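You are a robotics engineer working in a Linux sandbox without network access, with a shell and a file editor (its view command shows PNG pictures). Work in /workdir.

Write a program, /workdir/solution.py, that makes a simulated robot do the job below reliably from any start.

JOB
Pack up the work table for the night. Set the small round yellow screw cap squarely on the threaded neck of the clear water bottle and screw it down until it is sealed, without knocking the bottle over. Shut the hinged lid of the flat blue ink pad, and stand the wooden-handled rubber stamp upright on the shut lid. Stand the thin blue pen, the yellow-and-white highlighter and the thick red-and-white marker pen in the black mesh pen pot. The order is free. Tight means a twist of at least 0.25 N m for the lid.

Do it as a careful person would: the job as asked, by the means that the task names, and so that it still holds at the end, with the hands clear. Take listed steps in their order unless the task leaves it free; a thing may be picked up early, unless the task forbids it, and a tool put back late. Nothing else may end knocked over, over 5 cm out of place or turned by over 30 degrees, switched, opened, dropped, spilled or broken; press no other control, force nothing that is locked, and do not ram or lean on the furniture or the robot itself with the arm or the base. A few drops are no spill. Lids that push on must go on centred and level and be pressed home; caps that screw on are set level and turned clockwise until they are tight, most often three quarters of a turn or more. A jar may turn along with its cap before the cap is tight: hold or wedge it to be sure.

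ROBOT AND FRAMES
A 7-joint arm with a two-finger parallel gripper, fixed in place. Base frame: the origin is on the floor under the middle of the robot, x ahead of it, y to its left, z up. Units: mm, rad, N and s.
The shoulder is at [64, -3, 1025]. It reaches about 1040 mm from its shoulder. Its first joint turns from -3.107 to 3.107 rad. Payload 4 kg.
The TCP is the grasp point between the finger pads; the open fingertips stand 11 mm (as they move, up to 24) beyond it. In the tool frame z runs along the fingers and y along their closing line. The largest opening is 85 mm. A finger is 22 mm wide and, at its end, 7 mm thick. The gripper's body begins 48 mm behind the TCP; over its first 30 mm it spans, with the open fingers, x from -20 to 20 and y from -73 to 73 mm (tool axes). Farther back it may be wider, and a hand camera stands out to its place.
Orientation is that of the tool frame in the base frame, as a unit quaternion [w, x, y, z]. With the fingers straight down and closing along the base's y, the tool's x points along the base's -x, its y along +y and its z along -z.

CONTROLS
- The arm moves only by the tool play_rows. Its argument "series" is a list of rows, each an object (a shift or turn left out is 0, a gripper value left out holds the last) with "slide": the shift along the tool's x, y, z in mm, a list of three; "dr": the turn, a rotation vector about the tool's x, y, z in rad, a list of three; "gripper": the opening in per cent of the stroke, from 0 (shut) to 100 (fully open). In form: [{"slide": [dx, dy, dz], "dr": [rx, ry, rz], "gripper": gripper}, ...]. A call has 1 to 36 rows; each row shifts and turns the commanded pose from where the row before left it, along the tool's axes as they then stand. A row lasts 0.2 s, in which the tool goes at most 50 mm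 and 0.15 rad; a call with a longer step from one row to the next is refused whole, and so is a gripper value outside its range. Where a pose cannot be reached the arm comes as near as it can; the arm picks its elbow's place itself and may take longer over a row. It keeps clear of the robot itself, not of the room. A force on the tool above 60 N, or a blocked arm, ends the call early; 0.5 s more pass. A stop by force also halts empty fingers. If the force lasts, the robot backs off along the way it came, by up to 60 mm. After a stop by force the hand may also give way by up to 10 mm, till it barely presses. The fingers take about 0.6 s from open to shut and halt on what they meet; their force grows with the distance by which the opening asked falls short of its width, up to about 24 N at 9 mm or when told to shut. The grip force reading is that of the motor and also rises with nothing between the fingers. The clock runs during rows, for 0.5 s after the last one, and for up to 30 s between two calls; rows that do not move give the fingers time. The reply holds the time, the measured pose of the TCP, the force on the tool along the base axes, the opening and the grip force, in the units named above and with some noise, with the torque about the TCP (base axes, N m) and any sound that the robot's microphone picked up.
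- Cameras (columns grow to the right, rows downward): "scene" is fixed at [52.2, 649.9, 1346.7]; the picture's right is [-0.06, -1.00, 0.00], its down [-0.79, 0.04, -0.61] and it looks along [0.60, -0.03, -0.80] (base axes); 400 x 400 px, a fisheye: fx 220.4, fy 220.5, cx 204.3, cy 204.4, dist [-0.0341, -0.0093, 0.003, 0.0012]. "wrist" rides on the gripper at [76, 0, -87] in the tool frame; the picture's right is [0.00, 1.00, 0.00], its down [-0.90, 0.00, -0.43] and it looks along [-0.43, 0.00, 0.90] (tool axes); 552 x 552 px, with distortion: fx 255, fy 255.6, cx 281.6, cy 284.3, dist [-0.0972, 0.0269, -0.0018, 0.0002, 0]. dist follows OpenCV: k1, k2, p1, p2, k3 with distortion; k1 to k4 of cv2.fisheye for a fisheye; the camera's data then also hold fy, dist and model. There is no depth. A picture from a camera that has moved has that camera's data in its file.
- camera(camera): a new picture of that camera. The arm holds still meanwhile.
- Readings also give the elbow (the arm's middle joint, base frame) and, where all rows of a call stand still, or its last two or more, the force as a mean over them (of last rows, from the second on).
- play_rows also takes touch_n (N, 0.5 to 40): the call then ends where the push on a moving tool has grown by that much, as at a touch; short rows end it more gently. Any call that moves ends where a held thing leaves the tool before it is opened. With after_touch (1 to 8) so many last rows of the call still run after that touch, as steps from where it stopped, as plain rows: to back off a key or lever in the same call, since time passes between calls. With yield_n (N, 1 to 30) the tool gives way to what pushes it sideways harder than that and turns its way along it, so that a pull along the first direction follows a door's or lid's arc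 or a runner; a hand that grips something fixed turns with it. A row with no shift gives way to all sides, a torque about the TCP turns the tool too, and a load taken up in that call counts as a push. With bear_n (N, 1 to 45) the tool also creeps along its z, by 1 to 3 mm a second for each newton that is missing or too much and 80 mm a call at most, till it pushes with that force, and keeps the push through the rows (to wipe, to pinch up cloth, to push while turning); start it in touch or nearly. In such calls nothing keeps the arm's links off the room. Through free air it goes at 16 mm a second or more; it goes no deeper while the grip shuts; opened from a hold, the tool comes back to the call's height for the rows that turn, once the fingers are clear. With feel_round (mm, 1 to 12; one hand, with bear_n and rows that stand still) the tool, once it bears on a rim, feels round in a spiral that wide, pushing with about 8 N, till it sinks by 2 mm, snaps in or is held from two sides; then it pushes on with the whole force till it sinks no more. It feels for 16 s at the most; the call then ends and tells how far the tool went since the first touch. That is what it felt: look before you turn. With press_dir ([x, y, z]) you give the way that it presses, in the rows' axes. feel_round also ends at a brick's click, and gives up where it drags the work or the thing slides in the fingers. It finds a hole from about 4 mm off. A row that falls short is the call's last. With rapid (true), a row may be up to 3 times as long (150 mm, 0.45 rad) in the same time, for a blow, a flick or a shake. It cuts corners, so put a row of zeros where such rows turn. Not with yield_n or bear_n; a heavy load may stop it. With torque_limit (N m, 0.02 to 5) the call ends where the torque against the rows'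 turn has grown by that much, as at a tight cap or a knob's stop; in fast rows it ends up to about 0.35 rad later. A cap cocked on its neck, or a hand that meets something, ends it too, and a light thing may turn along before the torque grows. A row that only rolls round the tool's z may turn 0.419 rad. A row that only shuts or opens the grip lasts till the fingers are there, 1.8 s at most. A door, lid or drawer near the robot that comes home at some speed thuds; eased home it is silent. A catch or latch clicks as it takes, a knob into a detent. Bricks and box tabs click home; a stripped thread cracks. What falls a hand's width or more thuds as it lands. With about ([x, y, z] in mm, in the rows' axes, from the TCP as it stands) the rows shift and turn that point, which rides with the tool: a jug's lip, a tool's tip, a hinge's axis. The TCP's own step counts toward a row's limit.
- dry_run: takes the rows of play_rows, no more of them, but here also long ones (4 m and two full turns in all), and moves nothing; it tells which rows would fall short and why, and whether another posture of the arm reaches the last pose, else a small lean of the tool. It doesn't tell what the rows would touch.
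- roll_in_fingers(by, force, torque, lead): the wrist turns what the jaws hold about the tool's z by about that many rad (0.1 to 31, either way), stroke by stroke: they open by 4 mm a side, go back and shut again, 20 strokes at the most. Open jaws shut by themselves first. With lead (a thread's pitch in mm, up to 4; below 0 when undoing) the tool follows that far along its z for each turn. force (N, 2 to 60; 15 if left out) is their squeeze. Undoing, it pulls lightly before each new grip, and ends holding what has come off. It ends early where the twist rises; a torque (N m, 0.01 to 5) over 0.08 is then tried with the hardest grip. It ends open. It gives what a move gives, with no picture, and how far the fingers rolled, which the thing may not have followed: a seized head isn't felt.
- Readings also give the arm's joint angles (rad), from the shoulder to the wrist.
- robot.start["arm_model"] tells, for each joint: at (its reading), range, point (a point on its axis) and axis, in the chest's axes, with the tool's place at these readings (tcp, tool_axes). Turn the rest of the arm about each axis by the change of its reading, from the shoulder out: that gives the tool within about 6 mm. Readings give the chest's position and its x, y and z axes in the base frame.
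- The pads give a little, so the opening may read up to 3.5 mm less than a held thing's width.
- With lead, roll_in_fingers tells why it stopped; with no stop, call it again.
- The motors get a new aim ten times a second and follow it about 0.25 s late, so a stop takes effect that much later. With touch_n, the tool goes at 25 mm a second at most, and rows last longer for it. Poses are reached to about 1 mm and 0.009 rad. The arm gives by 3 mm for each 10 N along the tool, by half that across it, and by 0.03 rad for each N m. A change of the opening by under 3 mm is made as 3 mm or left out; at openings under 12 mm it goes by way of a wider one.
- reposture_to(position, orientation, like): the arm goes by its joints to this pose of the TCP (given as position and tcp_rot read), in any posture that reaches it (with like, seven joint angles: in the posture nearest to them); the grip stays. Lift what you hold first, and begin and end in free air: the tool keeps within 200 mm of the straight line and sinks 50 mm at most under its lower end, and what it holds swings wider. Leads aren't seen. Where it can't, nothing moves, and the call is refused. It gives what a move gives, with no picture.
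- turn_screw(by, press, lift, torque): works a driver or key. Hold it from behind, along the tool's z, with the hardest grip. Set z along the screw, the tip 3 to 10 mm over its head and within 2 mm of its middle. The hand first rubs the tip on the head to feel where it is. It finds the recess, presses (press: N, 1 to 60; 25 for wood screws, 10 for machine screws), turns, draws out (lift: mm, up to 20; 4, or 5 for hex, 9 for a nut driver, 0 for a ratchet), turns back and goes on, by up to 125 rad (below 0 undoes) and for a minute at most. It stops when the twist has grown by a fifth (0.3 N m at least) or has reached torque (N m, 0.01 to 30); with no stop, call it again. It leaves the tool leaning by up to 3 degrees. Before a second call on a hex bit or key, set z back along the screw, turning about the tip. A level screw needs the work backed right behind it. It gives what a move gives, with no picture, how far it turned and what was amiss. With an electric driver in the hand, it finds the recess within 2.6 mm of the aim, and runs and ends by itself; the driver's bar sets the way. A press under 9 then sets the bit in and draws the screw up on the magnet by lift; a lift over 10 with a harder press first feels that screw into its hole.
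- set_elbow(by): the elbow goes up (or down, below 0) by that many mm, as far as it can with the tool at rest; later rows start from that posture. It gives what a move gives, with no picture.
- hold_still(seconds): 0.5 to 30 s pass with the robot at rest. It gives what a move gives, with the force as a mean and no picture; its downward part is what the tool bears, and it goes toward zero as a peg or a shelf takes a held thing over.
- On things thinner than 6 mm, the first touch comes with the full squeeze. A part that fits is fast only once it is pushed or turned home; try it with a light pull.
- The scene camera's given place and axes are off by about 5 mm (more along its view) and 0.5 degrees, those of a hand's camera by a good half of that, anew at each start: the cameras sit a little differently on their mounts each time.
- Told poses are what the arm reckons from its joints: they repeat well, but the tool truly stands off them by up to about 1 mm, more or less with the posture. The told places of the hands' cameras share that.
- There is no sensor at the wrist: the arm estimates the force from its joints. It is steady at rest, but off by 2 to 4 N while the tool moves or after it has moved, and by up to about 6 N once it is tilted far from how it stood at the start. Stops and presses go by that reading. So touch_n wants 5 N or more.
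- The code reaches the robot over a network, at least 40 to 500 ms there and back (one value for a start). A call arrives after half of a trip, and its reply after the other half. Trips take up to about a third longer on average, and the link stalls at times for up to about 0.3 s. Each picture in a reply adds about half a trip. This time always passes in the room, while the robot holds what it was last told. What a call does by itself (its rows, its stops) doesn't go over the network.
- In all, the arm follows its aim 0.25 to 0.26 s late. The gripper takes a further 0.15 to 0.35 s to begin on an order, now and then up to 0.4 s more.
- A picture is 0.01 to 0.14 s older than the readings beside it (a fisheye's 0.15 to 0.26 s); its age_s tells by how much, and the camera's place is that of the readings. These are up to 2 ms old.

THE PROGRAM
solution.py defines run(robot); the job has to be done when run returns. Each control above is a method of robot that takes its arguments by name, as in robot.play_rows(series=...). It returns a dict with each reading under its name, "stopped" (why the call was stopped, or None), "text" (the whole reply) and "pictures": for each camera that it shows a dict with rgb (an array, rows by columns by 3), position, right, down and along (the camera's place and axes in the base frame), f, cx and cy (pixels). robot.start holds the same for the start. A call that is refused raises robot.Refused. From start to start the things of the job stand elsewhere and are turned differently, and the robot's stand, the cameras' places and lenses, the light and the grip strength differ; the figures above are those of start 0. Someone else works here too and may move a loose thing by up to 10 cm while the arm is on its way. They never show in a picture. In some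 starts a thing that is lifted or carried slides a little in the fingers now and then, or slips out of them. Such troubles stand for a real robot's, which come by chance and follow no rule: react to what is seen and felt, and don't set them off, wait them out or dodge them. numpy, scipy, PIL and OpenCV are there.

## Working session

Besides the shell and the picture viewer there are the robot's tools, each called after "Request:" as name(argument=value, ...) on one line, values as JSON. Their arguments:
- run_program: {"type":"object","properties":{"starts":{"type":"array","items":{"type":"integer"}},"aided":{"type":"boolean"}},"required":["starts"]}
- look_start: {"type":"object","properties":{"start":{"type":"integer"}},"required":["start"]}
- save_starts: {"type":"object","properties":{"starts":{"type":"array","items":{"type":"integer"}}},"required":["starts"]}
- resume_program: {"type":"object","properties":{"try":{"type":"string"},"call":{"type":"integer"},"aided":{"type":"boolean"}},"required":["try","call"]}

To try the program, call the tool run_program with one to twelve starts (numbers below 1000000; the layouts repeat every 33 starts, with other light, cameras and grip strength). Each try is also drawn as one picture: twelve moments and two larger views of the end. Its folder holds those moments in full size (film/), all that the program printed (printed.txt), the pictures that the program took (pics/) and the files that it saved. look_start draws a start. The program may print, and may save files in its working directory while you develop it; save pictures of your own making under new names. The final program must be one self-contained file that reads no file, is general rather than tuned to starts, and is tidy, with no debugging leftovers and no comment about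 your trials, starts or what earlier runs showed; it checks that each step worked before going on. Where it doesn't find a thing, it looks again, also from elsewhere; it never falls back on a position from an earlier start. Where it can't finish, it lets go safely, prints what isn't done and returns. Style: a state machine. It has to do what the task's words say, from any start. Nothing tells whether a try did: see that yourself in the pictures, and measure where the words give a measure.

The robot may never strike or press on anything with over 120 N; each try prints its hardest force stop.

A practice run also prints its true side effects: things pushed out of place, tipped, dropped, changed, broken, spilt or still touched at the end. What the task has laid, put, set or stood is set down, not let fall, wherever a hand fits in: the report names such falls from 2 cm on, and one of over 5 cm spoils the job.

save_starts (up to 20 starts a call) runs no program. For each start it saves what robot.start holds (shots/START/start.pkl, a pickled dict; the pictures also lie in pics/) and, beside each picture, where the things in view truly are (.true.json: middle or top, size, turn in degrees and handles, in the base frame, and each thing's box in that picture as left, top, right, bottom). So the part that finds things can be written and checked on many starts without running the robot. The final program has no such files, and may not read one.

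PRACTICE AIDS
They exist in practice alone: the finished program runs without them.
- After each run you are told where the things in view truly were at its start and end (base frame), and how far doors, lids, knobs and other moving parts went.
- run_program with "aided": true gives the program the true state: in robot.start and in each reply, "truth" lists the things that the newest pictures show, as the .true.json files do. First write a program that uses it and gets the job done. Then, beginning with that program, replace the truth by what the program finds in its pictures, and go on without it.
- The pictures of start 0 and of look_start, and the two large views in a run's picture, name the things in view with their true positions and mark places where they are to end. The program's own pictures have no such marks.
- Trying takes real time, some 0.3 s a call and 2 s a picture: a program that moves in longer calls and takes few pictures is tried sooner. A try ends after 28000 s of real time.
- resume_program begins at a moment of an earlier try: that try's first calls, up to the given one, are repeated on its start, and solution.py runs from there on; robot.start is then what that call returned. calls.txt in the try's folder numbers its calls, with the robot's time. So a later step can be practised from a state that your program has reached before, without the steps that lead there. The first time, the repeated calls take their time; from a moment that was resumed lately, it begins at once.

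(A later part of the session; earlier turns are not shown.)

```bash
cd /workdir && sed -n 1,330p src/80*
```

```text
# ---------------------------------------------------------------------------- ways to handle the things

PEN_GRIPS = (114.0, 102.0, 85.0, 65.0, 45.0, 25.0)
FLIP_TILT = 0.95


def grasps(seen):
    """Ways to grip a loose thing as it rests: each a cost, and poses of the hand that all hold it alike."""
    form, origin, axis = seen.form, seen.pose.p, seen.pose.R[:, 2]
    tip = fingertip(form.width)
    if form is STAMP:
        for tilt in (0.0, 0.25, 0.45, 0.65, 0.85):
            yield 3.0 * tilt, [Pose.putting((0.0, 0.0, 6.0), origin, aimed(heading, tilt)) for heading in HEADINGS]
    elif form in (CAP, OPEN_CAP):
        for tilt in (0.0, 0.25, 0.4, 0.55, 0.7, FLIP_TILT):
            inset = FINGER_HALF_WIDTH * max(1.0 - tilt / 0.7, 0.1)
            place = at_height(origin, seen.support + 1.5 + inset * math.sin(tilt))
            yield 8.0 * tilt, [Pose.putting((inset - FINGER_HALF_WIDTH, 0.0, tip), place, aimed(heading, tilt))
                               for heading in HEADINGS]
    elif form is CAP_ON_EDGE:
        for side, (tilt, point) in itertools.product((1.0, -1.0), ((FLIP_TILT, (6.0, 0.0, tip)), (0.0, (0.0, 0.0, tip - 8.0)))):
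            yield 3.0 - 3.0 * side, [Pose.putting(point, origin - 2.0 * side * axis, aimed(bearing(-side * axis), tilt))]
    else:
        if form is LYING_STAMP:
            spots = [(0.0, origin, -axis)]
        else:
            spots = [((PEN_GRIPS[0] - grip) / 6.0 + 0.5 * ((end > 0) != (form is THIN_PEN)),
                      origin + (form.radius - grip) * end * axis, end * axis)
                     for grip in PEN_GRIPS for end in (-1.0, 1.0) if end * axis[2] < 0.4]
        for (cost, place, down), tilt in itertools.product(spots, (0.0, 0.3, 0.45, 0.6, 0.85)):
            corner = (-FINGER_HALF_WIDTH * (tilt > 0.0), 0.0, tip)
            yield cost + 3.0 * abs(tilt - 0.45), [Pose.putting(corner, place - min(form.rest - 1.0, 11.0) * UP,
                                                               aimed(bearing(down), tilt))]


def pick_path(grasp):
    return [grasp.backed(110.0), grasp.raised(28.0), grasp, grasp.raised(30.0), grasp.raised(30.0).backed(60.0)]


def centring_paths(grasp, cap):
    """Paths that first grip the cap from straight above, at right angles to the grasp that lifts it."""
    along = Pose.putting((0.0, 0.0, fingertip(CAP.width)), cap - 5.0 * UP, aimed(bearing(grasp.R[:, 0])))
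    for side in (-1.0, 1.0):
        across, half = (along.swung(side * share * math.pi * UP, cap) for share in (0.5, 0.25))
        yield [*pick_path(across)[:3], half, along, *pick_path(grasp)[2:]]


def stroke(middle, about, span):
    """The poses of one clockwise stroke about an upright axis, with middle halfway through."""
    return [middle.swung(-angle * UP, about) for angle in np.linspace(-span / 2, span / 2, 3 + int(span / 0.7))]


def looks_at_neck(neck, R):
    """Three poses over the neck that differ by quarter turns about the hand's axis; the last has orientation R."""
    look = Pose.putting((0.0, 0.0, 92.0), neck, R)
    return [look.swung(share * math.pi * R[:, 2], look.p) for share in (1.0, 0.5, 0.0)]


def lid_ways(scene):
    """Come down behind the lid with shut fingers, and follow it round its hinge."""
    seen = scene.known[PAD]
    tip = box((-FINGER_HALF_WIDTH, FINGER_HALF_WIDTH), (-7.5, 7.5), (fingertip(0.0) - 12.0, fingertip(0.0)))
    back = seen.pose.R[:, 1]
    plans = []
    for quarter, tilt in itertools.product(np.arange(0.0, 4.0, 0.5), (0.0, -0.25, 0.25, -0.5, 0.5, 0.7)):
        heading = seen.heading + quarter * math.pi / 2
        R, arc = aimed(heading, tilt), []
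        for angle in np.linspace(seen.lid, 0.0, 12):
            lid = seen.pose.carrying(lid_pose(angle))
            pose = Pose.putting((0.0, 0.0, fingertip(0.0)), lid.to_base((0.0, -58.0, 0.0)), R)
            arc.append(pose.shifted((LID_THICKNESS - lid.to_tool(pose.to_base(tip))[:, 2].min()) * lid.R[:, 2]))
        over_lid = max(R[:, 2] @ back, 0.0)
        behind = arc[0].shifted((16.0 + 25.0 * over_lid) * back)
        look = Pose.putting(HAND_CAMERA, seen.pose.p + 250.0 * UP - 150.0 * math.tan(tilt) * level(heading), R)
        plans.append(Plan([look, behind.raised(45.0), behind, *arc], 2.0 * abs(tilt) + 4.0 * over_lid + quarter % 1.0))
    return plans


def stamp_ways(scene, hold):
    plans = []
    for heading in HEADINGS:
        stand = hold.setting(scene.place(PAD, PAD_HEIGHT + STAMP.rest), heading)
        look = stand.raised(100.0).shifted(60.0 * (stand.R[:, 2] @ level(heading) - 1.0) * level(heading))
        plans.append(Plan([look, stand.raised(30.0), stand, stand.backed(70.0)]))
    return plans


def pen_ways(scene, hold):
    """Lower the pen into the freest part of the pot, the fingers staying above its rim."""
    pot, plans = scene.place(POT), []
    hand = np.vstack([finger_balls(hold.form.width + 12.0), hold.balls()])
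    for heading in HEADINGS:
        middle = hold.setting(pot + (POT_FLOOR + hold.form.radius) * UP, heading, (0.0, math.pi))
        short = scene.table + POT_RIM + 4.0 - lowest_tip(middle, hold.form.width)
        if short > 12.0:
            return []
        choices = []
        for angle in HEADINGS[::2]:
            stand = middle.shifted(17.0 * level(angle) + max(short, 0.0) * UP)
            balls = stand.to_base(hand[:, :3]) - pot
            gaps = np.linalg.norm(balls[:, None, :2] - scene.in_pot, axis=2) - hand[:, 3:]
            gap = gaps[balls[:, 2] - hand[:, 3] < PEN_TOPS].min(initial=30.0)
            choices.append((3.0 * math.exp(-gap / 8.0) - 0.05 * math.cos(angle - heading), stand))
        cost, stand = min(choices, key=lambda choice: choice[0])
        above = stand.raised(150.0)
        for side in (-1.0, 1.0):
            look = above.swung(0.55 * above.R[:, 1], above.p).shifted(75.0 * side * above.R[:, 1])
            plans.append(Plan([look, above, stand.raised(75.0), stand, stand.backed(60.0)], cost))
    return plans


def cap_ways(scene, hold):
    """Look at the neck from two sides, then come down on it and turn as far as the arm can."""
    seat, plans = scene.place(BOTTLE, CAP_SEAT + CAP.rest), []
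    for heading, span in itertools.product(HEADINGS, (3.8, 1.8, 0.8)):
        poses = stroke(hold.setting(seat, heading), seat, span)
        plans.append(Plan([*looks_at_neck(scene.place(BOTTLE, BOTTLE.rest), poses[0].R), poses[0].raised(25.0), *poses],
                          1.0 / span, span))
    return plans


def palm_ways(scene):
    """Press on the cap with the palm, flat or, at arm's length, with its edge; then turn."""
    top, plans = scene.place(BOTTLE, SEALED_TOP), []
    for heading, (tilt, span) in itertools.product(HEADINGS, ((0.0, 3.6), (0.0, 1.8), (0.3, 0.9), (0.45, 0.9), (0.6, 0.9))):
        if DEV.get("tilt", tilt) != tilt: continue  #DEV
        point = PALM - (PALM_HALF_WIDTH * (tilt > 0.0), 0.0, 0.0)
        poses = stroke(Pose.putting(point, top, aimed(heading, tilt)), top, span)
        plans.append(Plan([*looks_at_neck(top, poses[0].R), poses[0].raised(15.0), *poses],
                          8.0 * tilt + 1.0 / span, (point, span)))
    return plans


def table_ways(scene, hold, form):
    """Set the thing down in this form, where it was taken or where a loose thing lay at first."""
    plans, middle = [], np.mean(scene.free_places, axis=0)
    for place, heading in itertools.product([hold.origin, *scene.free_places], HEADINGS):
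        stand = hold.setting(at_height(place, scene.table + form.rest), heading, (form.pitch, -form.pitch))
        short = scene.table + 1.0 - lowest_tip(stand, form.width)
        if short < 8.0 and (place is not hold.origin or place[2] < scene.table + hold.form.rest + 4.0):
            stand = stand.raised(max(short, 0.0))
            poses = [stand.raised(35.0), stand, stand.raised(35.0).backed(50.0)]
            if form is CAP_ON_EDGE:
                poses += [stand.swung(share * math.pi * stand.R[:, 1], stand.to_base(hold.pose.p)) for share in (0.25, 0.5)]
            cost = apart(place, hold.origin) / 100.0 if form is not hold.form else apart(place, middle) / 100.0
            plans.append(Plan(poses, cost))
    return plans


def quarter_turn_ways(scene, hold):
    """Turn a cap that lies open side up onto its edge, and one on its edge onto its rim."""
    return table_ways(scene, hold, CAP_ON_EDGE if hold.form is OPEN_CAP else CAP)


# ---------------------------------------------------------------------------- the job

TASKS = {PAD: "shutting the ink pad", CAP: "sealing the bottle", STAMP: "standing the stamp on the pad",
         **{pen: f"standing the {pen.name} in the pot" for pen in PENS}}
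GOALS = {PAD: PAD, CAP: BOTTLE, STAMP: PAD, **dict.fromkeys(PENS, POT)}
TRIES = 8
TIGHT = 0.25
PALM_FORCE = 45.0


class Job:
    """The state machine. Each state is a method that does one step, checks it and returns the next state.

    survey -> choose -> shut_lid
                     -> pick -> set_cap -> screw_cap -> tighten_cap
                             -> set_stamp, stand_pen, or put_down (to turn it over or to grip it better)
                     -> search (for a thing that is not where it was)
                     -> review, when nothing is left to do
    Each branch leads back to choose; a Trouble in any state leads there by way of recover.
    """

    def __init__(self, robot):
        self.scene = Scene(robot)
        self.arm = self.scene.arm
        self.task = None
        self.done = set()
        self.reviewed = False
        self.failures = dict.fromkeys([None, *TASKS], 0)
        self.forms = {PAD: PAD, BOTTLE: BOTTLE, POT: POT}
        self.screwed = 0.0
        self.span = 0.0

    def run(self):
        state = self.survey
        while state:
            say("==", state.__name__, self.task.name if self.task else "")  #DEV
            try:
                state = state()
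            except Trouble as trouble:
                print(f"Trouble with {TASKS.get(self.task, 'looking round')}: {trouble}.")
                say("TROUBLE", trouble)  #DEV
                self.failures[self.task] += 1
                state = self.recover if self.failures[self.task] < TRIES + 3 else None
                if DEV.get("stop"): return  #DEV
        self.let_go()
        for task, words in TASKS.items():
            if task.name not in DEV.get("tasks", [task.name]): continue  #DEV
            if task not in self.done:
                print(f"Not done: {words}.")

    # ---- choosing what to do

    def survey(self):
        scene = self.scene
        views = scene.survey()
        for thing in (BOTTLE, POT, *TASKS):
            scene.accept(thing, search([thing], views, scene.table, WORK_MIDDLE, WORK_REACH))
        scene.free_places = [seen.pose.p for thing, seen in scene.known.items() if thing.width]
        if not scene.free_places:
            raise Trouble("none of the loose things is to be seen")
        return self.choose

    def choose(self):
        scene = self.scene
        if not scene.free_places:
            return self.survey if self.failures[None] < 3 else None
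        tasks = [task for task in TASKS if task not in self.done and self.failures[task] < TRIES
                 and (task is not STAMP or PAD in self.done)]
        tasks = [task for task in tasks if task.name in DEV.get("tasks", [task.name])]  #DEV
        if not tasks:
            self.task = None
            return None if self.reviewed or self.failures[None] >= TRIES else self.review
        self.reviewed = False
        self.task = min(tasks, key=lambda task: self.failures[task] // 3)
        if self.missing():
            return self.search
        if self.task is PAD:
            return self.shut_lid
        return self.tighten_cap if self.task is CAP and self.forms[BOTTLE] is CAPPED_BOTTLE else self.pick

    def missing(self):
        """The things that the task needs and whose places are not known."""
        on_bottle = self.task is CAP and self.forms[BOTTLE] is CAPPED_BOTTLE
        needed = [BOTTLE] if on_bottle else [GOALS[self.task], self.task]
        return [thing for thing in needed if thing not in self.scene.known]

    def change_form(self, thing, form):
        self.forms[thing] = form
        self.scene.known[thing] = replace(self.scene.known[thing], form=form)

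    def search(self):
        scene, thing = self.scene, self.missing()[0]
        if thing in PENS and thing in scene.lost and apart(scene.lost[thing], scene.place(POT)) < 100.0:
            if thing in scene.look_into_pot():
                return self.finish_task
        forms = {PAD: (PAD, SHUT_PAD), BOTTLE: (BOTTLE, CAPPED_BOTTLE), **FALLEN_FORMS}.get(thing, (thing,))
        if not scene.locate(thing, forms):
            if thing is CAP:
                scene.lose(BOTTLE, scene.place(BOTTLE))
            raise Trouble(f"the {thing.name} is not to be seen")
        if thing in self.forms:
            self.forms[thing] = scene.known[thing].form
        if self.forms[PAD] is PAD:
            self.done -= {PAD, STAMP}
        return self.choose

    def finish_task(self):
        self.done.add(self.task)
        return self.choose

    def review(self):
        """Look once more at all that was done, and take up again what does not hold."""
        scene = self.scene
        undone = set()
        if CAP in self.done and not scene.track(BOTTLE, scene.look_round(scene.place(BOTTLE, SEALED_TOP), 220.0)):
            scene.lose(BOTTLE, scene.place(BOTTLE))
            undone.add(CAP)
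        if STAMP in self.done and not self.stamp_stands():
            undone.add(STAMP)
        if self.done.intersection(PENS) and POT in scene.known:
            for pen in self.done.intersection(PENS) - scene.look_into_pot():
                scene.lose(pen, scene.place(POT))
                undone.add(pen)
        for task in undone:
            self.failures[task] += 1
        self.done -= undone
        self.reviewed = True
        return self.choose

    def recover(self):
        """Get the hand clear. A thing that is still held is set down; one that has slipped will be looked for."""
        arm, scene = self.arm, self.scene
        arm.carrying = False
        if scene.hold:
            arm.rest(1.0)
            arm.carrying = arm.width > EMPTY
            if not arm.carrying:
                scene.lose(self.task, arm.pose.to_base(scene.hold.pose.p))
                scene.hold = None
        elif arm.opening == 0.0 and arm.width > EMPTY:
            arm.open_to(min(arm.width + 16.0, STROKE))
        in_pot = self.task in PENS and scene.hold and POT in scene.known and apart(arm.pose.p, scene.place(POT)) < 70.0
        rise = scene.table + (280.0 if in_pot or self.near_bottle() else 110.0) - arm.pose.p[2]
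        if rise > 0.0:
            arm.withdraw(rise * UP)
        if scene.hold:
            return self.delivery()[2] if self.failures[self.task] % 2 and not self.missing_goal() else self.put_down
        return self.choose

    def missing_goal(self):
        return GOALS[self.task] not in self.scene.known

    def near_bottle(self):
        return BOTTLE in self.scene.known and apart(self.arm.pose.p, self.scene.place(BOTTLE)) < 50.0

    def let_go(self):
        """Should a thing still be held at the end, lower it onto whatever is below and let go."""
        arm = self.arm
        if self.scene.hold:
            arm.carrying = False
            arm.feel_to(arm.aim.raised(self.scene.table - arm.aim.p[2]), step=5.0)
            arm.open_to(self.scene.hold.form.width + 20.0)
            arm.withdraw(100.0 * UP)

    # ---- picking up and setting down

    def delivery(self, form=None):
        """For the held thing: how to plan the next step, what that step is meant to touch, and its state."""
        form = form or self.scene.hold.form
        if form in (OPEN_CAP, CAP_ON_EDGE):
            return quarter_turn_ways, [], self.turn_cap
        ways, state = {CAP: (cap_ways, self.set_cap), STAMP: (stamp_ways, self.set_stamp)}.get(
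            self.task, (pen_ways, self.stand_pen))
        return ways, [GOALS[self.task]], state

    def pick_ways(self):
```

```bash
cd /workdir && sed -n 331,600p src/80*; cat dev/debug.py dev/build.py dev/ed.py dev/data.py dev/show.py
```

```text
        """Grasps that suit the next step as well. Failing those, any grasp, to move the thing to a better place."""
        scene, seen = self.scene, self.scene.known[self.task]
        ways, touched, state = self.delivery(seen.form)
        plans, best = [], np.inf
        for cost, poses in sorted(grasps(seen), key=lambda group: group[0]):
            if best < cost + 2.0:
                break
            if not scene.rank([Plan(pick_path(grasp)) for grasp in poses], [self.task]):
                continue
            plans += [Plan(pick_path(grasp), cost + 20.0, self.put_down) for grasp in poses]
            hold = Hold(seen, poses[0])
            onward = scene.rank(ways(scene, hold), [self.task, *touched], hold)
            if onward:
                paths = [path for grasp in poses for path in centring_paths(grasp, seen.pose.p)] \
                    if seen.form is CAP else map(pick_path, poses)
                direct = [Plan(path, cost + onward[0].cost, state) for path in paths]
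                best = min([best] + [plan.cost for plan in scene.rank(direct, [self.task])[:1]])
                plans += direct
        return plans

    def pick(self):
        arm, scene, thing = self.arm, self.scene, self.task
        arm.open_to(thing.width + 21.0)
        plan = scene.approach(thing, self.pick_ways, without=[thing])
        rise = self.come_down(plan.poses[2])
        *poses, lifted, away = (pose.raised(rise) for pose in plan.poses[2:])
        if len(poses) > 1:
            self.centre_cap(poses)
        else:
            self.grip()
        scene.hold, arm.carrying = Hold(scene.known.pop(thing), arm.pose), True
        scene.photograph()
        arm.move(lifted, 10.0)
        arm.move(away)
        if plan.detail == self.put_down:
            self.failures[thing] += 1
        return plan.detail

    def come_down(self, grasp):
        """Lower the open fingers round the thing, and return how much higher than planned they have to stay.

        Where they are to end near the table, they touch it first, to learn its height.
        """
        arm, scene = self.arm, self.scene
        on_table = lowest_tip(grasp, self.task.width) < scene.table + 4.0
        goal = grasp.raised(scene.table - lowest_tip(grasp, arm.opening)) if on_table else grasp
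        arm.move_exactly(grasp.raised(28.0))
        touched = (arm.feel_to(goal.raised(7.0), force=7.0, step=5.0)
                   or arm.feel_to(goal.raised(-11.0 if on_table else 0.0), step=1.5))
        rise = arm.pose.p[2] - goal.p[2]
        say("came down", touched, rise, arm.force)  #DEV
        if rise > 5.0:
            scene.lose(self.task, goal.p)
            raise Trouble("a finger came down on something")
        if on_table and not touched:
            raise Trouble("the fingers did not find the table")
        if on_table:
            scene.note_table(scene.table + rise)
        elif touched:
            rise += 3.0
        arm.move_exactly(grasp.raised(rise))
        return rise

    def grip(self):
        self.arm.shut()
        say("grip", self.arm.width, self.arm.force)  #DEV
        if not -4.5 < self.arm.width - self.task.width < 3.5:
            self.scene.lose(self.task, self.arm.pose.p)
            raise Trouble("the fingers did not close on it squarely")

    def centre_cap(self, poses):
        """Grip the cap twice, at right angles, so that it ends centred in the hand both ways."""
        arm, scene = self.arm, self.scene
        self.grip()
        first = arm.pose
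        arm.open_to(CAP.width + 18.0)
        for pose in poses[1:]:
            arm.move(pose)
        arm.move_exactly(poses[-1])
        self.grip()
        lines = np.array([first.R[:, 1], arm.pose.R[:, 1], UP])
        x, y, _ = np.linalg.solve(lines, np.sum(lines * [first.p, arm.pose.p, scene.known[CAP].pose.p], axis=1))
        scene.known[CAP] = replace(scene.known[CAP], x=x, y=y)

    def lower(self, stand, slack):
        """Lower the held thing until it touches, which has to be within slack of the pose stand."""
        arm = self.arm
        touched = arm.feel_to(stand.raised(8.0), step=5.0) or arm.feel_to(stand.raised(-14.0), step=1.5)
        say("lowered", touched, arm.pose.p - stand.p, arm.force)  #DEV
        if not touched or arm.pose.p[2] - stand.p[2] > slack:
            raise Trouble("it did not touch down where it should")

    def release(self, away):
        """Let go of what stands on its support, and draw the hand away by this shift."""
        arm, scene = self.arm, self.scene
        scene.lose(self.task, arm.pose.to_base(scene.hold.pose.p))
        opening, scene.hold = scene.hold.form.width + 14.0, None
        arm.open_to(opening)
        arm.withdraw(away)

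    def put_down(self, form=None):
        """Set the held thing on the table, to take it up again from there."""
        arm, scene = self.arm, self.scene
        form = form or scene.hold.form
        stand = scene.go(table_ways(scene, scene.hold, form)).poses[1]
        self.lower(stand, 20.0)
        x, y, _ = arm.pose.to_base(scene.hold.pose.p)
        heading = bearing(arm.pose.to_base(-scene.hold.pose.R[:, 2]) - arm.pose.p) if form.headings > 1 else 0.0
        self.release(40.0 * UP)
        scene.known[self.task] = Sighting(form, x, y, scene.table, heading)
        return self.choose

    def turn_cap(self):
        return self.put_down(CAP_ON_EDGE if self.scene.hold.form is OPEN_CAP else CAP)

    # ---- the ink pad and the stamp

    def shut_lid(self):
        arm, scene = self.arm, self.scene
        arm.shut()
        if self.forms[PAD] is SHUT_PAD:
            return self.finish_task
        _, above, behind, *arc = scene.approach(PAD, lambda: lid_ways(scene), without=[PAD]).poses
        arm.move(above)
        if arm.feel_to(behind, force=7.0, step=5.0):
            raise Trouble("the fingers came down on something")
        arm.clicked = False
        arm.play([step for a, b in zip([behind, *arc], arc[:-1]) for step in (a.towards(b, 0.5), b)], touch_n=15.0)
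        arm.feel_to(arc[-1].raised(-8.0), step=2.0)
        for force in (20.0, 42.0):
            arm.bear(force, [arm.aim] * 8)
            say("lid pressed", arm.force, lowest_tip(arm.pose, 0.0) - scene.table, arm.clicked)  #DEV
            if arm.clicked:
                break
        height = lowest_tip(arm.pose, 0.0) - scene.table
        arm.withdraw(50.0 * UP)
        self.change_form(PAD, SHUT_PAD)
        if abs(height - PAD_HEIGHT) > 6.0 or not scene.track(PAD, [scene.overlook(scene.place(PAD), 260.0)]):
            scene.lose(PAD, scene.place(PAD))
            raise Trouble("the lid is not shut")
        return self.finish_task

    def set_stamp(self):
        arm, scene = self.arm, self.scene
        _, above, stand, _ = scene.approach(PAD, lambda: stamp_ways(scene, scene.hold), without=[PAD]).poses
        arm.move_exactly(above)
        self.lower(stand, 15.0)
        self.release(-70.0 * stand.R[:, 2])
        if not self.stamp_stands():
            raise Trouble("the stamp does not stand on the lid")
        return self.finish_task

    def stamp_stands(self):
        """Look whether the stamp stands upright near the middle of the shut lid."""
        scene = self.scene
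        views = scene.look_round(scene.place(PAD, 40.0), 250.0)
        scene.lose(STAMP, scene.place(PAD))
        if not scene.track(PAD, views):
            scene.lose(PAD, scene.place(PAD))
            return False
        return scene.accept(STAMP, search([STAMP], views, scene.table + PAD_HEIGHT, scene.place(PAD), 15.0))

    # ---- the pens

    def stand_pen(self):
        arm, scene = self.arm, self.scene
        _, above, _, stand, _ = scene.approach(POT, lambda: pen_ways(scene, scene.hold), without=[POT]).poses
        arm.move(above)
        self.lower(stand, 15.0)
        self.release(-60.0 * stand.R[:, 2])
        scene.in_pot = np.vstack([scene.in_pot, (stand.p - scene.place(POT))[:2]])
        if self.task not in scene.look_into_pot():
            raise Trouble("the pen is not seen in the pot")
        return self.finish_task

    # ---- the cap

    def swing(self, angle, about, shift=0.0):
        """The rows of a clockwise turn about an upright axis, with a shift on the way."""
        shares = np.linspace(0.0, 1.0, 1 + max(2, math.ceil(abs(angle) / 0.08)))[1:]
        return [self.arm.aim.swung(-share * angle * UP, about).shifted(share * shift) for share in shares]

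    def set_cap(self):
        arm, scene = self.arm, self.scene
        plan = scene.approach(BOTTLE, lambda: cap_ways(scene, scene.hold), without=[BOTTLE])
        scene.pinpoint(BOTTLE, plan.poses[:3])
        seated = scene.hold.setting(scene.place(BOTTLE, CAP_SEAT + CAP.rest), bearing(plan.poses[4].R[:, 0]))
        arm.move(seated.raised(25.0))
        arm.move_exactly(seated.raised(11.0), 5.0)
        touched = arm.feel_to(arm.aim.raised(-18.0), step=1.2)
        say("cap set", touched, arm.pose.p - seated.p, arm.force, rel_yaw(self))  #DEV
        if not touched or arm.pose.p[2] - seated.p[2] > 3.0:
            raise Trouble("the cap does not sit on the neck")
        self.span = plan.detail
        return self.screw_cap

    def screw_cap(self):
        """Start the cap on its thread with the fingers."""
        arm, scene = self.arm, self.scene
        arm.bear(10.0, [arm.aim] * 3 + self.swing(self.span, scene.place(BOTTLE)))
        say("stroke", self.span, arm.pose.to_base(scene.hold.pose.p) - scene.place(BOTTLE, CAP.rest), arm.force, rel_yaw(self))  #DEV
        self.screwed = self.span
        self.change_form(BOTTLE, CAPPED_BOTTLE)
        arm.play([arm.aim.raised(2.0)])
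        self.release(-60.0 * arm.pose.R[:, 2])
        return self.tighten_cap

    def tighten_cap(self):
        """Turn the cap with the palm, pressing so hard that the table holds the bottle until the cap is tight."""
        arm, scene = self.arm, self.scene
        arm.open_to(STROKE)
        plan = scene.approach(BOTTLE, lambda: palm_ways(scene), without=[BOTTLE])
        scene.pinpoint(BOTTLE, plan.poses[:3])
        (point, span), R = plan.detail, plan.poses[4].R
        top, twists = scene.place(BOTTLE, SEALED_TOP), []
        arm.move(Pose.putting(point, top, R).backed(70.0))
        for _ in range(math.ceil((max(4.6 - self.screwed, 0.0) + 3.0) / span)):
            top = self.palm_stroke(Pose.putting(point, top, R), point, span, twists)
        arm.withdraw(-70.0 * arm.pose.R[:, 2])
        scene.known[BOTTLE] = replace(scene.known[BOTTLE], x=top[0], y=top[1])
        twist = np.mean(twists[-14:])
        say("twists", twist, np.array(twists))  #DEV
        if twist < TIGHT + 0.04:
            raise Trouble(f"the twist is only {twist:.2f} N m")
        return self.finish_task

    def palm_stroke(self, start, point, span, twists):
        """One stroke of the palm: add what it feels to twists, and return where it leaves the cap's top."""
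        arm = self.arm
        top = start.to_base(point)
        arm.move_exactly(start.raised(14.0))
        if not arm.feel_to(arm.aim.raised(-22.0), step=1.5) or arm.pose.p[2] - start.p[2] > 5.0:
            raise Trouble("the palm does not meet the cap as it should")
        say("palm", arm.pose.to_base(point) - top)  #DEV
        count = round(span / 0.2)
        for force, angle in [(share * PALM_FORCE, 0.0) for share in (0.4, 0.7, 1.0, 1.0)] + [(PALM_FORCE, span / count)] * count:
            back_to_middle = 0.8 * (top - arm.pose.to_base(point)) * (1.0, 1.0, 0.0)
            arm.bear(force, self.swing(angle, arm.aim.to_base(point), back_to_middle))
            if angle:
                twists.append((arm.torque - np.cross(arm.pose.R @ point, arm.force) / 1000.0)[2])
        self.screwed += span
        now = arm.pose.to_base(point)
        say("palm end", now - top, arm.aim.to_base(point) - top, arm.force, np.array(twists[-count:]).mean(), rel_yaw(self))  #DEV
        arm.play(arm.steps_to(arm.aim.shifted(at_height(now - arm.aim.to_base(point), 0.3 * PALM_FORCE)), 3.0))
        arm.withdraw(14.0 * UP, 5.0)
        return at_height(now, top[2])


def run(robot):
    Job(robot).run()
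# ---- development only
import pickle, os
DEV = {"n": 0, "t": 0.0, "truth": {}, "quiet": False, "held": None}
def note(arm, reply):
    DEV["t"] = reply.get("time_s", DEV["t"])
    take_truth(reply)
    if reply.get("stopped") and "as much as was asked" not in reply["stopped"]: say("STOPPED", reply["stopped"][:90])
    for line in reply["text"].split("\n"):
        if line.lower().startswith(("sound", "heard")) or "microphone" in line: say("SOUND", line, [k for k in reply if "hear" in k or "sound" in k])
    if "out of reach" in reply["text"]: say("REACH", [l for l in reply["text"].split("\n") if "out of reach" in l])
MINE = ("lid", "water bottle", "rubber stamp", "ink pad", "pen", "pen pot", "highlighter", "marker pen")
def take_truth(reply):
    tr = reply.get("truth")
    if tr:
        DEV["fresh"] = {t["name"]: t for t in tr}
        for n, t in DEV["fresh"].items():
            o = DEV["truth"].get(n)
            if o and n != DEV["held"] and "centre" in t and not n.endswith(" cap") and n != "ink pad lid" and np.linalg.norm(np.subtract(o["centre"], t["centre"])) > 8: say("MOVED", n, o["centre"], "->", t["centre"], o.get("yaw"), t.get("yaw"), t.get("tilt"))
        DEV["truth"].update(DEV["fresh"])
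def say(*a):
    if DEV["quiet"]: return
    def f(v):
        if isinstance(v, np.ndarray): return np.array2string(v.round(2 if np.abs(v).max() < 10 else 1), separator=",", suppress_small=True, max_line_width=200).replace(" ", "") if v.size else "[]"
        if isinstance(v, (float, np.floating)): return "%.2f" % v
        return str(v)
    if __name__ == "sol": print("[%.0f]" % DEV["t"], *[f(v) for v in a], flush=True)
    else:
        with open("log.txt", "a") as log: print("[%.0f]" % DEV["t"], *[f(v) for v in a], file=log)
def form_name(form):
    return [k for k, v in globals().items() if v is form and k.isupper()][0]
def keep(reply, arm, tag="", scene=None):
    import sys
    DEV["held"] = TRUE_NAME.get(scene.hold.form.name, scene.hold.form.name) if scene is not None and scene.hold else None
    take_truth(reply)
    DEV["n"] += 1
    f = sys._getframe(2); tag = tag or f.f_code.co_name
    pic = dict(list(reply["pictures"].values())[0])
    pic["png"] = cv2.imencode(".png", pic.pop("rgb"))[1]
    more = {}
    if scene is not None:
        more = {"mount": None if scene.mount is None else scene.mount.copy(), "table": scene.table,
                "known": {t.name: (form_name(s.form), s.x, s.y, s.support, s.heading, s.pitch, s.lid) for t, s in scene.known.items()},
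                "hold": scene.hold and (form_name(scene.hold.form), scene.hold.numbers, scene.hold.as_taken)}
    pickle.dump({"pic": pic, "p": arm.pose.p, "R": arm.pose.R, "q": arm.q, "width": arm.width, "t": DEV["t"], "truth": dict(DEV["truth"]),
                 "fresh": list(DEV.get("fresh", {})), "tag": tag, **more}, open("v%03d_%s.pkl" % (DEV["n"], tag.replace(" ", "_")), "wb"))
TRUE_NAME = {"cap": "lid", "bottle": "water bottle", "stamp": "rubber stamp", "thin pen": "pen"}
CENTRE = {"highlighter": -6.8, "marker pen": -7.5, "stamp": -25.0}
def report(scene, thing, found):
    if not found: return say("find", thing.name, "NONE", "v%d" % DEV["n"])
    f = found[0]; t = DEV["truth"].get(TRUE_NAME.get(thing.name, thing.name)); err = ""
    if t:
        c = f.pose.to_base([0, 0, CENTRE.get(thing.name, 0.0)]); err = "err %.1f,%.1f" % tuple(c[:2] - t["centre"][:2])
        if thing.width: err += ",%.1f tilt %s" % (c[2] - t["centre"][2], t.get("tilt"))
    second = max([g.agreement for g in found[1:] if apart(g.pose.p, f.pose.p) > 45] + [0])
    others = {form_name(g.form): round(g.agreement, 2) for g in found[::-1] if g.form is not f.form and apart(g.pose.p, f.pose.p) < 45}
    say("find", form_name(f.form), "%.2f/%.2f" % (f.agreement, second), f.pose.p[:2], "%.0f" % math.degrees(f.heading) if f.form.headings > 1 else "",
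        "z%.1f p%.2f" % (f.support - scene.table, f.pitch) if abs(f.support - scene.table) > .01 or f.pitch else "", others or "", err, "v%d" % DEV["n"], "LOW" if f.agreement < f.form.sure else "")
def watched(hold, view, seen, agreement, moved):
    t = DEV["fresh"].get(DEV["held"]) if DEV.get("fresh") else None; err = ""
    if t: err = view.tool.to_tool(t["centre"]) - hold.pose.to_base([0, 0, CENTRE.get(hold.form.name, 0.0)])
    say("held", form_name(hold.form), "%.2f" % agreement, "bias", hold.first_seen - hold.as_taken, "change", seen - hold.first_seen, "px %.1f" % moved, "true", err, "v%d" % DEV["n"])
def rel_yaw(job):
    if not DEV.get("rel"): return ""
    take_truth(job.scene.robot.camera(camera="scene")); take_truth(job.scene.robot.camera(camera="wrist"))
    b, c = DEV["truth"].get("water bottle"), DEV["truth"].get("lid")
    if not b or not c: return ""
    return "rel %d bottle %s yaw %d tilt %s cap %s tilt %s %s" % ((c["yaw"] - b["yaw"]) % 360, b["centre"][:2], b["yaw"], b.get("tilt"), c["centre"], c.get("tilt"), [n for n in ("water bottle", "lid") if n not in DEV["fresh"]])
import glob,sys,re
final='final' in sys.argv
extra=[a for a in sys.argv[1:] if a.endswith('.py')]
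parts=[open(f).read() for f in sorted(glob.glob('/workdir/src/*.py'))]
s=''.join(parts)
if final: s=''.join(l for l in s.splitlines(True) if not l.rstrip().endswith('#DEV'))
else: s+='\n\n'+open('/workdir/dev/debug.py').read()+''.join('\n\n'+open(f).read() for f in extra)
out='/workdir/solution.py' if 'lib' not in sys.argv else '/workdir/dev/sol.py'
open(out,'w').write(s.rstrip('\n')+'\n'); compile(s,'solution.py','exec'); print('built',out,len(s.splitlines()),'lines')
def sub(f,a,b,n=1):
    f='/workdir/src/'+f if not f.startswith('/') else f
    s=open(f).read(); assert s.count(a)==n,(f,a,s.count(a)); open(f,'w').write(s.replace(a,b))
def between(f,a,b,new):
    f='/workdir/src/'+f if not f.startswith('/') else f
    s=open(f).read(); assert s.count(a)==1,(f,a,s.count(a)); i=s.index(a); j=s.index(b,i+1) if b else len(s); open(f,'w').write(s[:i]+new+s[j:])
import pickle,glob,cv2,numpy as np,os,json
def load(f):
    d=pickle.load(open(f,'rb'))
    pic=d['pic']; pic['rgb']=cv2.imdecode(pic['png'],cv2.IMREAD_COLOR)
    return d
def views(run):
    return [load(f) for f in sorted(glob.glob(run+'/v*.pkl'))]
def mont(ims,cols,out,scale=1.0):
    ims=[cv2.resize(i,None,fx=scale,fy=scale,interpolation=cv2.INTER_AREA if scale<1 else cv2.INTER_CUBIC) if scale!=1 else i for i in ims]
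    h=max(i.shape[0] for i in ims); w=max(i.shape[1] for i in ims)
    rows=(len(ims)+cols-1)//cols
    M=np.zeros((rows*h,cols*w,3),np.uint8)
    for k,i in enumerate(ims):
        if i.ndim==2: i=np.dstack([i]*3)
        M[k//cols*h:k//cols*h+i.shape[0],k%cols*w:k%cols*w+i.shape[1]]=i
    cv2.imwrite(out,M[...,::-1])
def mk(S,d):
    v=S.View(d['pic'],S.Pose(d['p'],d['R']),d['width']); v.d=d; return v
import sys; sys.path.insert(0,'dev')
from data import *; import sol as S
PAL=np.array([(255,230,0),(255,0,0),(160,0,120),(0,80,255),(0,0,0),(255,255,255)],float)
def evid(v):
    im=np.full(v.size+(3,),128.)
    for e,c in zip(v.evidence,PAL):
        a=np.clip((e+1)/2,0,1)[...,None]*v.free[...,None]; im=im*(1-a)+a*c
    return im.astype(np.uint8)
def overlay(v,pieces,size=200,ev=False):
    px=v.project(np.vstack([p for _,p in pieces])); c=(px.min(0)+px.max(0))/2; h=(px.max(0)-px.min(0)).max()*.6+10
    k=size/(2*h); M=np.array([[k,0,-k*(c[0]-h)],[0,k,-k*(c[1]-h)]])
    im=cv2.warpAffine(evid(v) if ev else v.rgb,M,(size,size))
    lab=S.paint((size,size),pieces,[(v.project(p)-c+h)*k for _,p in pieces],[np.linalg.norm(p.mean(0)-v.camera.p) for _,p in pieces])
    im[cv2.morphologyEx(lab,cv2.MORPH_GRADIENT,np.ones((2,2),np.uint8))>0]=(0,255,0)
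    return im
```

Request:
run_program(starts=[1,12,31], aided=true)

```text
start 1: the program ran to its end; ended at 99 s after 49 calls; force stops 0; side effects: water/cap is still touched; picture: runs/021_start1/film.png
truly, at the start (base frame, mm): water bottle middle [455.0, 8.0, 886.0], turned 70.0 degrees; ink pad lid middle [545.0, 455.0, 822.0], turned to 110.0 degrees (shut 0.0, open 180.0); rubber stamp middle [691.0, 267.0, 817.0], turned -96.0 degrees; ink pad middle [496.0, 477.0, 786.0], turned -114.0 degrees; pen middle [582.0, 78.0, 785.0], turned 177.0 degrees; pen pot middle [757.0, 2.0, 829.0], turned 97.0 degrees; highlighter middle [590.0, -97.0, 788.0], turned 0.0 degrees; marker pen middle [491.0, -151.0, 789.0], turned 0.0 degrees; marker pen cap middle [492.0, -99.0, 789.0], turned 0.0 degrees; lid middle [560.0, 200.0, 786.0], turned -90.0 degrees
truly, at the end (base frame, mm): water bottle middle [455.0, 8.0, 886.0], turned 70.0 degrees; ink pad lid middle [545.0, 455.0, 822.0], turned to 110.0 degrees (shut 0.0, open 180.0); rubber stamp middle [691.0, 267.0, 817.0], turned -96.0 degrees; ink pad middle [496.0, 477.0, 786.0], turned -114.0 degrees; pen middle [582.0, 78.0, 785.0], turned 177.0 degrees; pen pot middle [757.0, 2.0, 829.0], turned 97.0 degrees; highlighter middle [590.0, -97.0, 788.0], turned 0.0 degrees; marker pen middle [491.0, -151.0, 789.0], turned 0.0 degrees; lid middle [454.0, 8.0, 999.0], turned 59.0 degrees; marker pen cap middle [492.0, -99.0, 789.0], turned 0.0 degrees; highlighter cap middle [591.0, -50.0, 788.0], turned 0.0 degrees; middle table drawer middle [598.0, -25.0, 657.0], slid to 0.0 (shut 0.0, open 330.0); kitchen scale tare button middle [694.0, -225.0, 799.0], slid to -0.0 (shut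 0.0, open 2.0); kitchen scale middle [780.0, -170.0, 789.0], turned -90.0 degrees
truly, parts that move: ink pad lid turns from 0 (shut) to 180 (open) degrees: 110 at the start, 110 to 110 on the way, 110 at the end; poetry book cover turns from 0 (shut) to 180 (open) degrees: -0 at the start, -0 to -0 on the way, -0 at the end; middle table drawer slides from 0 (shut) to 330 (open) mm: 0 at the start, 0 to 0 on the way, 0 at the end; left table drawer slides from 0 (shut) to 330 (open) mm: 0 at the start, 0 to 0 on the way, 0 at the end; kitchen scale tare button slides from 0 (shut) to 2 (open) mm: -0 at the start, -0 to -0 on the way, -0 at the end
Trouble with sealing the bottle: the cap does not sit on the neck.

start 12: the program ran to its end; ended at 112 s after 53 calls; force stops 0; side effects: none; picture: runs/021_start12/film.png
truly, at the start (base frame, mm): water bottle middle [784.0, 201.0, 886.0], turned -150.0 degrees; ink pad lid middle [469.0, 429.0, 822.0], turned to 110.0 degrees (shut 0.0, open 180.0); rubber stamp middle [650.0, 206.0, 817.0], turned 128.0 degrees; ink pad middle [520.0, 444.0, 786.0], turned 106.0 degrees; pen middle [474.0, 6.0, 785.0], turned 110.0 degrees; pen pot middle [714.0, 88.0, 829.0], turned 19.0 degrees; highlighter middle [590.0, -97.0, 788.0], turned 0.0 degrees; marker pen middle [491.0, -151.0, 789.0], turned 0.0 degrees; marker pen cap middle [492.0, -99.0, 789.0], turned 0.0 degrees; highlighter cap middle [591.0, -50.0, 788.0], turned 0.0 degrees
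truly, at the end (base frame, mm): water bottle middle [785.0, 202.0, 886.0], turned -150.0 degrees; ink pad lid middle [469.0, 429.0, 822.0], turned to 110.0 degrees (shut 0.0, open 180.0); rubber stamp middle [650.0, 206.0, 817.0], turned 128.0 degrees; ink pad middle [520.0, 444.0, 786.0], turned 106.0 degrees; pen middle [474.0, 6.0, 785.0], turned 110.0 degrees; pen pot middle [714.0, 88.0, 829.0], turned 19.0 degrees; highlighter middle [590.0, -97.0, 788.0], turned 0.0 degrees; marker pen middle [491.0, -151.0, 789.0], turned 0.0 degrees; lid middle [785.0, 202.0, 992.0], turned -52.0 degrees; poetry book cover middle [780.0, 416.0, 811.0], turned to -0.0 degrees (shut 0.0, open 180.0); book middle [780.0, 412.0, 795.0], turned -90.0 degrees; sponge middle [975.0, 235.0, 796.0]; pencil middle [965.0, 60.0, 784.0], turned -81.0 degrees; desk fan vanes middle [1123.0, 100.0, 1045.0], turned to -0.0 degrees (shut 0.0, open 180.0); book label middle [932.0, 400.0, 780.0], turned -90.0 degrees; paste tub lid middle [1015.0, 370.0, 826.0], turned -90.0 degrees
truly, parts that move: ink pad lid turns from 0 (shut) to 180 (open) degrees: 110 at the start, 110 to 110 on the way, 110 at the end; poetry book cover turns from 0 (shut) to 180 (open) degrees: -0 at the start, -0 to -0 on the way, -0 at the end; middle table drawer slides from 0 (shut) to 330 (open) mm: 0 at the start, 0 to 0 on the way, 0 at the end; left table drawer slides from 0 (shut) to 330 (open) mm: 0 at the start, 0 to 0 on the way, 0 at the end; desk fan vanes turns from 0 (shut) to 180 (open) degrees: -0 at the start, -0 to -0 on the way, -0 at the end
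Trouble with sealing the bottle: the arm has no free way there.

start 31: the program ran to its end; ended at 118 s after 46 calls; force stops 0; side effects: water/cap is still touched; picture: runs/021_start31/film.png
truly, at the start (base frame, mm): water bottle middle [794.0, 243.0, 886.0], turned -92.0 degrees; ink pad lid middle [469.0, 426.0, 822.0], turned to 110.0 degrees (shut 0.0, open 180.0); rubber stamp middle [634.0, 276.0, 817.0], turned -173.0 degrees; ink pad middle [522.0, 423.0, 786.0], turned 86.0 degrees; pen middle [684.0, 95.0, 785.0], turned 90.0 degrees; pen pot middle [793.0, 112.0, 829.0], turned 168.0 degrees; highlighter middle [590.0, -47.0, 788.0], turned 0.0 degrees; marker pen middle [491.0, -101.0, 789.0], turned 0.0 degrees; marker pen cap middle [492.0, -49.0, 789.0], turned 0.0 degrees; highlighter cap middle [591.0, 0.0, 788.0], turned 0.0 degrees; kitchen scale tare button middle [694.0, -175.0, 799.0], slid to -0.0 (shut 0.0, open 2.0)
truly, at the end (base frame, mm): water bottle middle [794.0, 243.0, 886.0], turned -92.0 degrees; ink pad lid middle [469.0, 426.0, 822.0], turned to 110.0 degrees (shut 0.0, open 180.0); rubber stamp middle [634.0, 276.0, 817.0], turned -173.0 degrees; ink pad middle [522.0, 423.0, 786.0], turned 86.0 degrees; pen middle [684.0, 95.0, 785.0], turned 90.0 degrees; pen pot middle [793.0, 112.0, 829.0], turned 168.0 degrees; highlighter middle [590.0, -47.0, 788.0], turned 0.0 degrees; marker pen middle [491.0, -101.0, 789.0], turned 0.0 degrees; lid middle [796.0, 244.0, 1000.0], turned -7.0 degrees; sponge middle [975.0, 285.0, 796.0]; poetry book cover middle [780.0, 466.0, 811.0], turned to -0.0 degrees (shut 0.0, open 180.0); book middle [780.0, 462.0, 795.0], turned -90.0 degrees;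 pencil middle [965.0, 110.0, 784.0], turned -81.0 degrees; paste tub lid middle [1015.0, 420.0, 826.0], turned -90.0 degrees; desk fan vanes middle [1123.0, 150.0, 1045.0], turned to -0.0 degrees (shut 0.0, open 180.0); book label middle [932.0, 450.0, 780.0], turned -90.0 degrees
truly, parts that move: ink pad lid turns from 0 (shut) to 180 (open) degrees: 110 at the start, 110 to 110 on the way, 110 at the end; kitchen scale tare button slides from 0 (shut) to 2 (open) mm: -0 at the start, -0 to -0 on the way, -0 at the end; poetry book cover turns from 0 (shut) to 180 (open) degrees: -0 at the start, -0 to -0 on the way, -0 at the end; middle table drawer slides from 0 (shut) to 330 (open) mm: 0 at the start, 0 to 0 on the way, 0 at the end; left table drawer slides from 0 (shut) to 330 (open) mm: 0 at the start, 0 to 0 on the way, 0 at the end; desk fan vanes turns from 0 (shut) to 180 (open) degrees: -0 at the start, -0 to -0 on the way, -0 at the end
Trouble with sealing the bottle: the cap does not sit on the neck.
```

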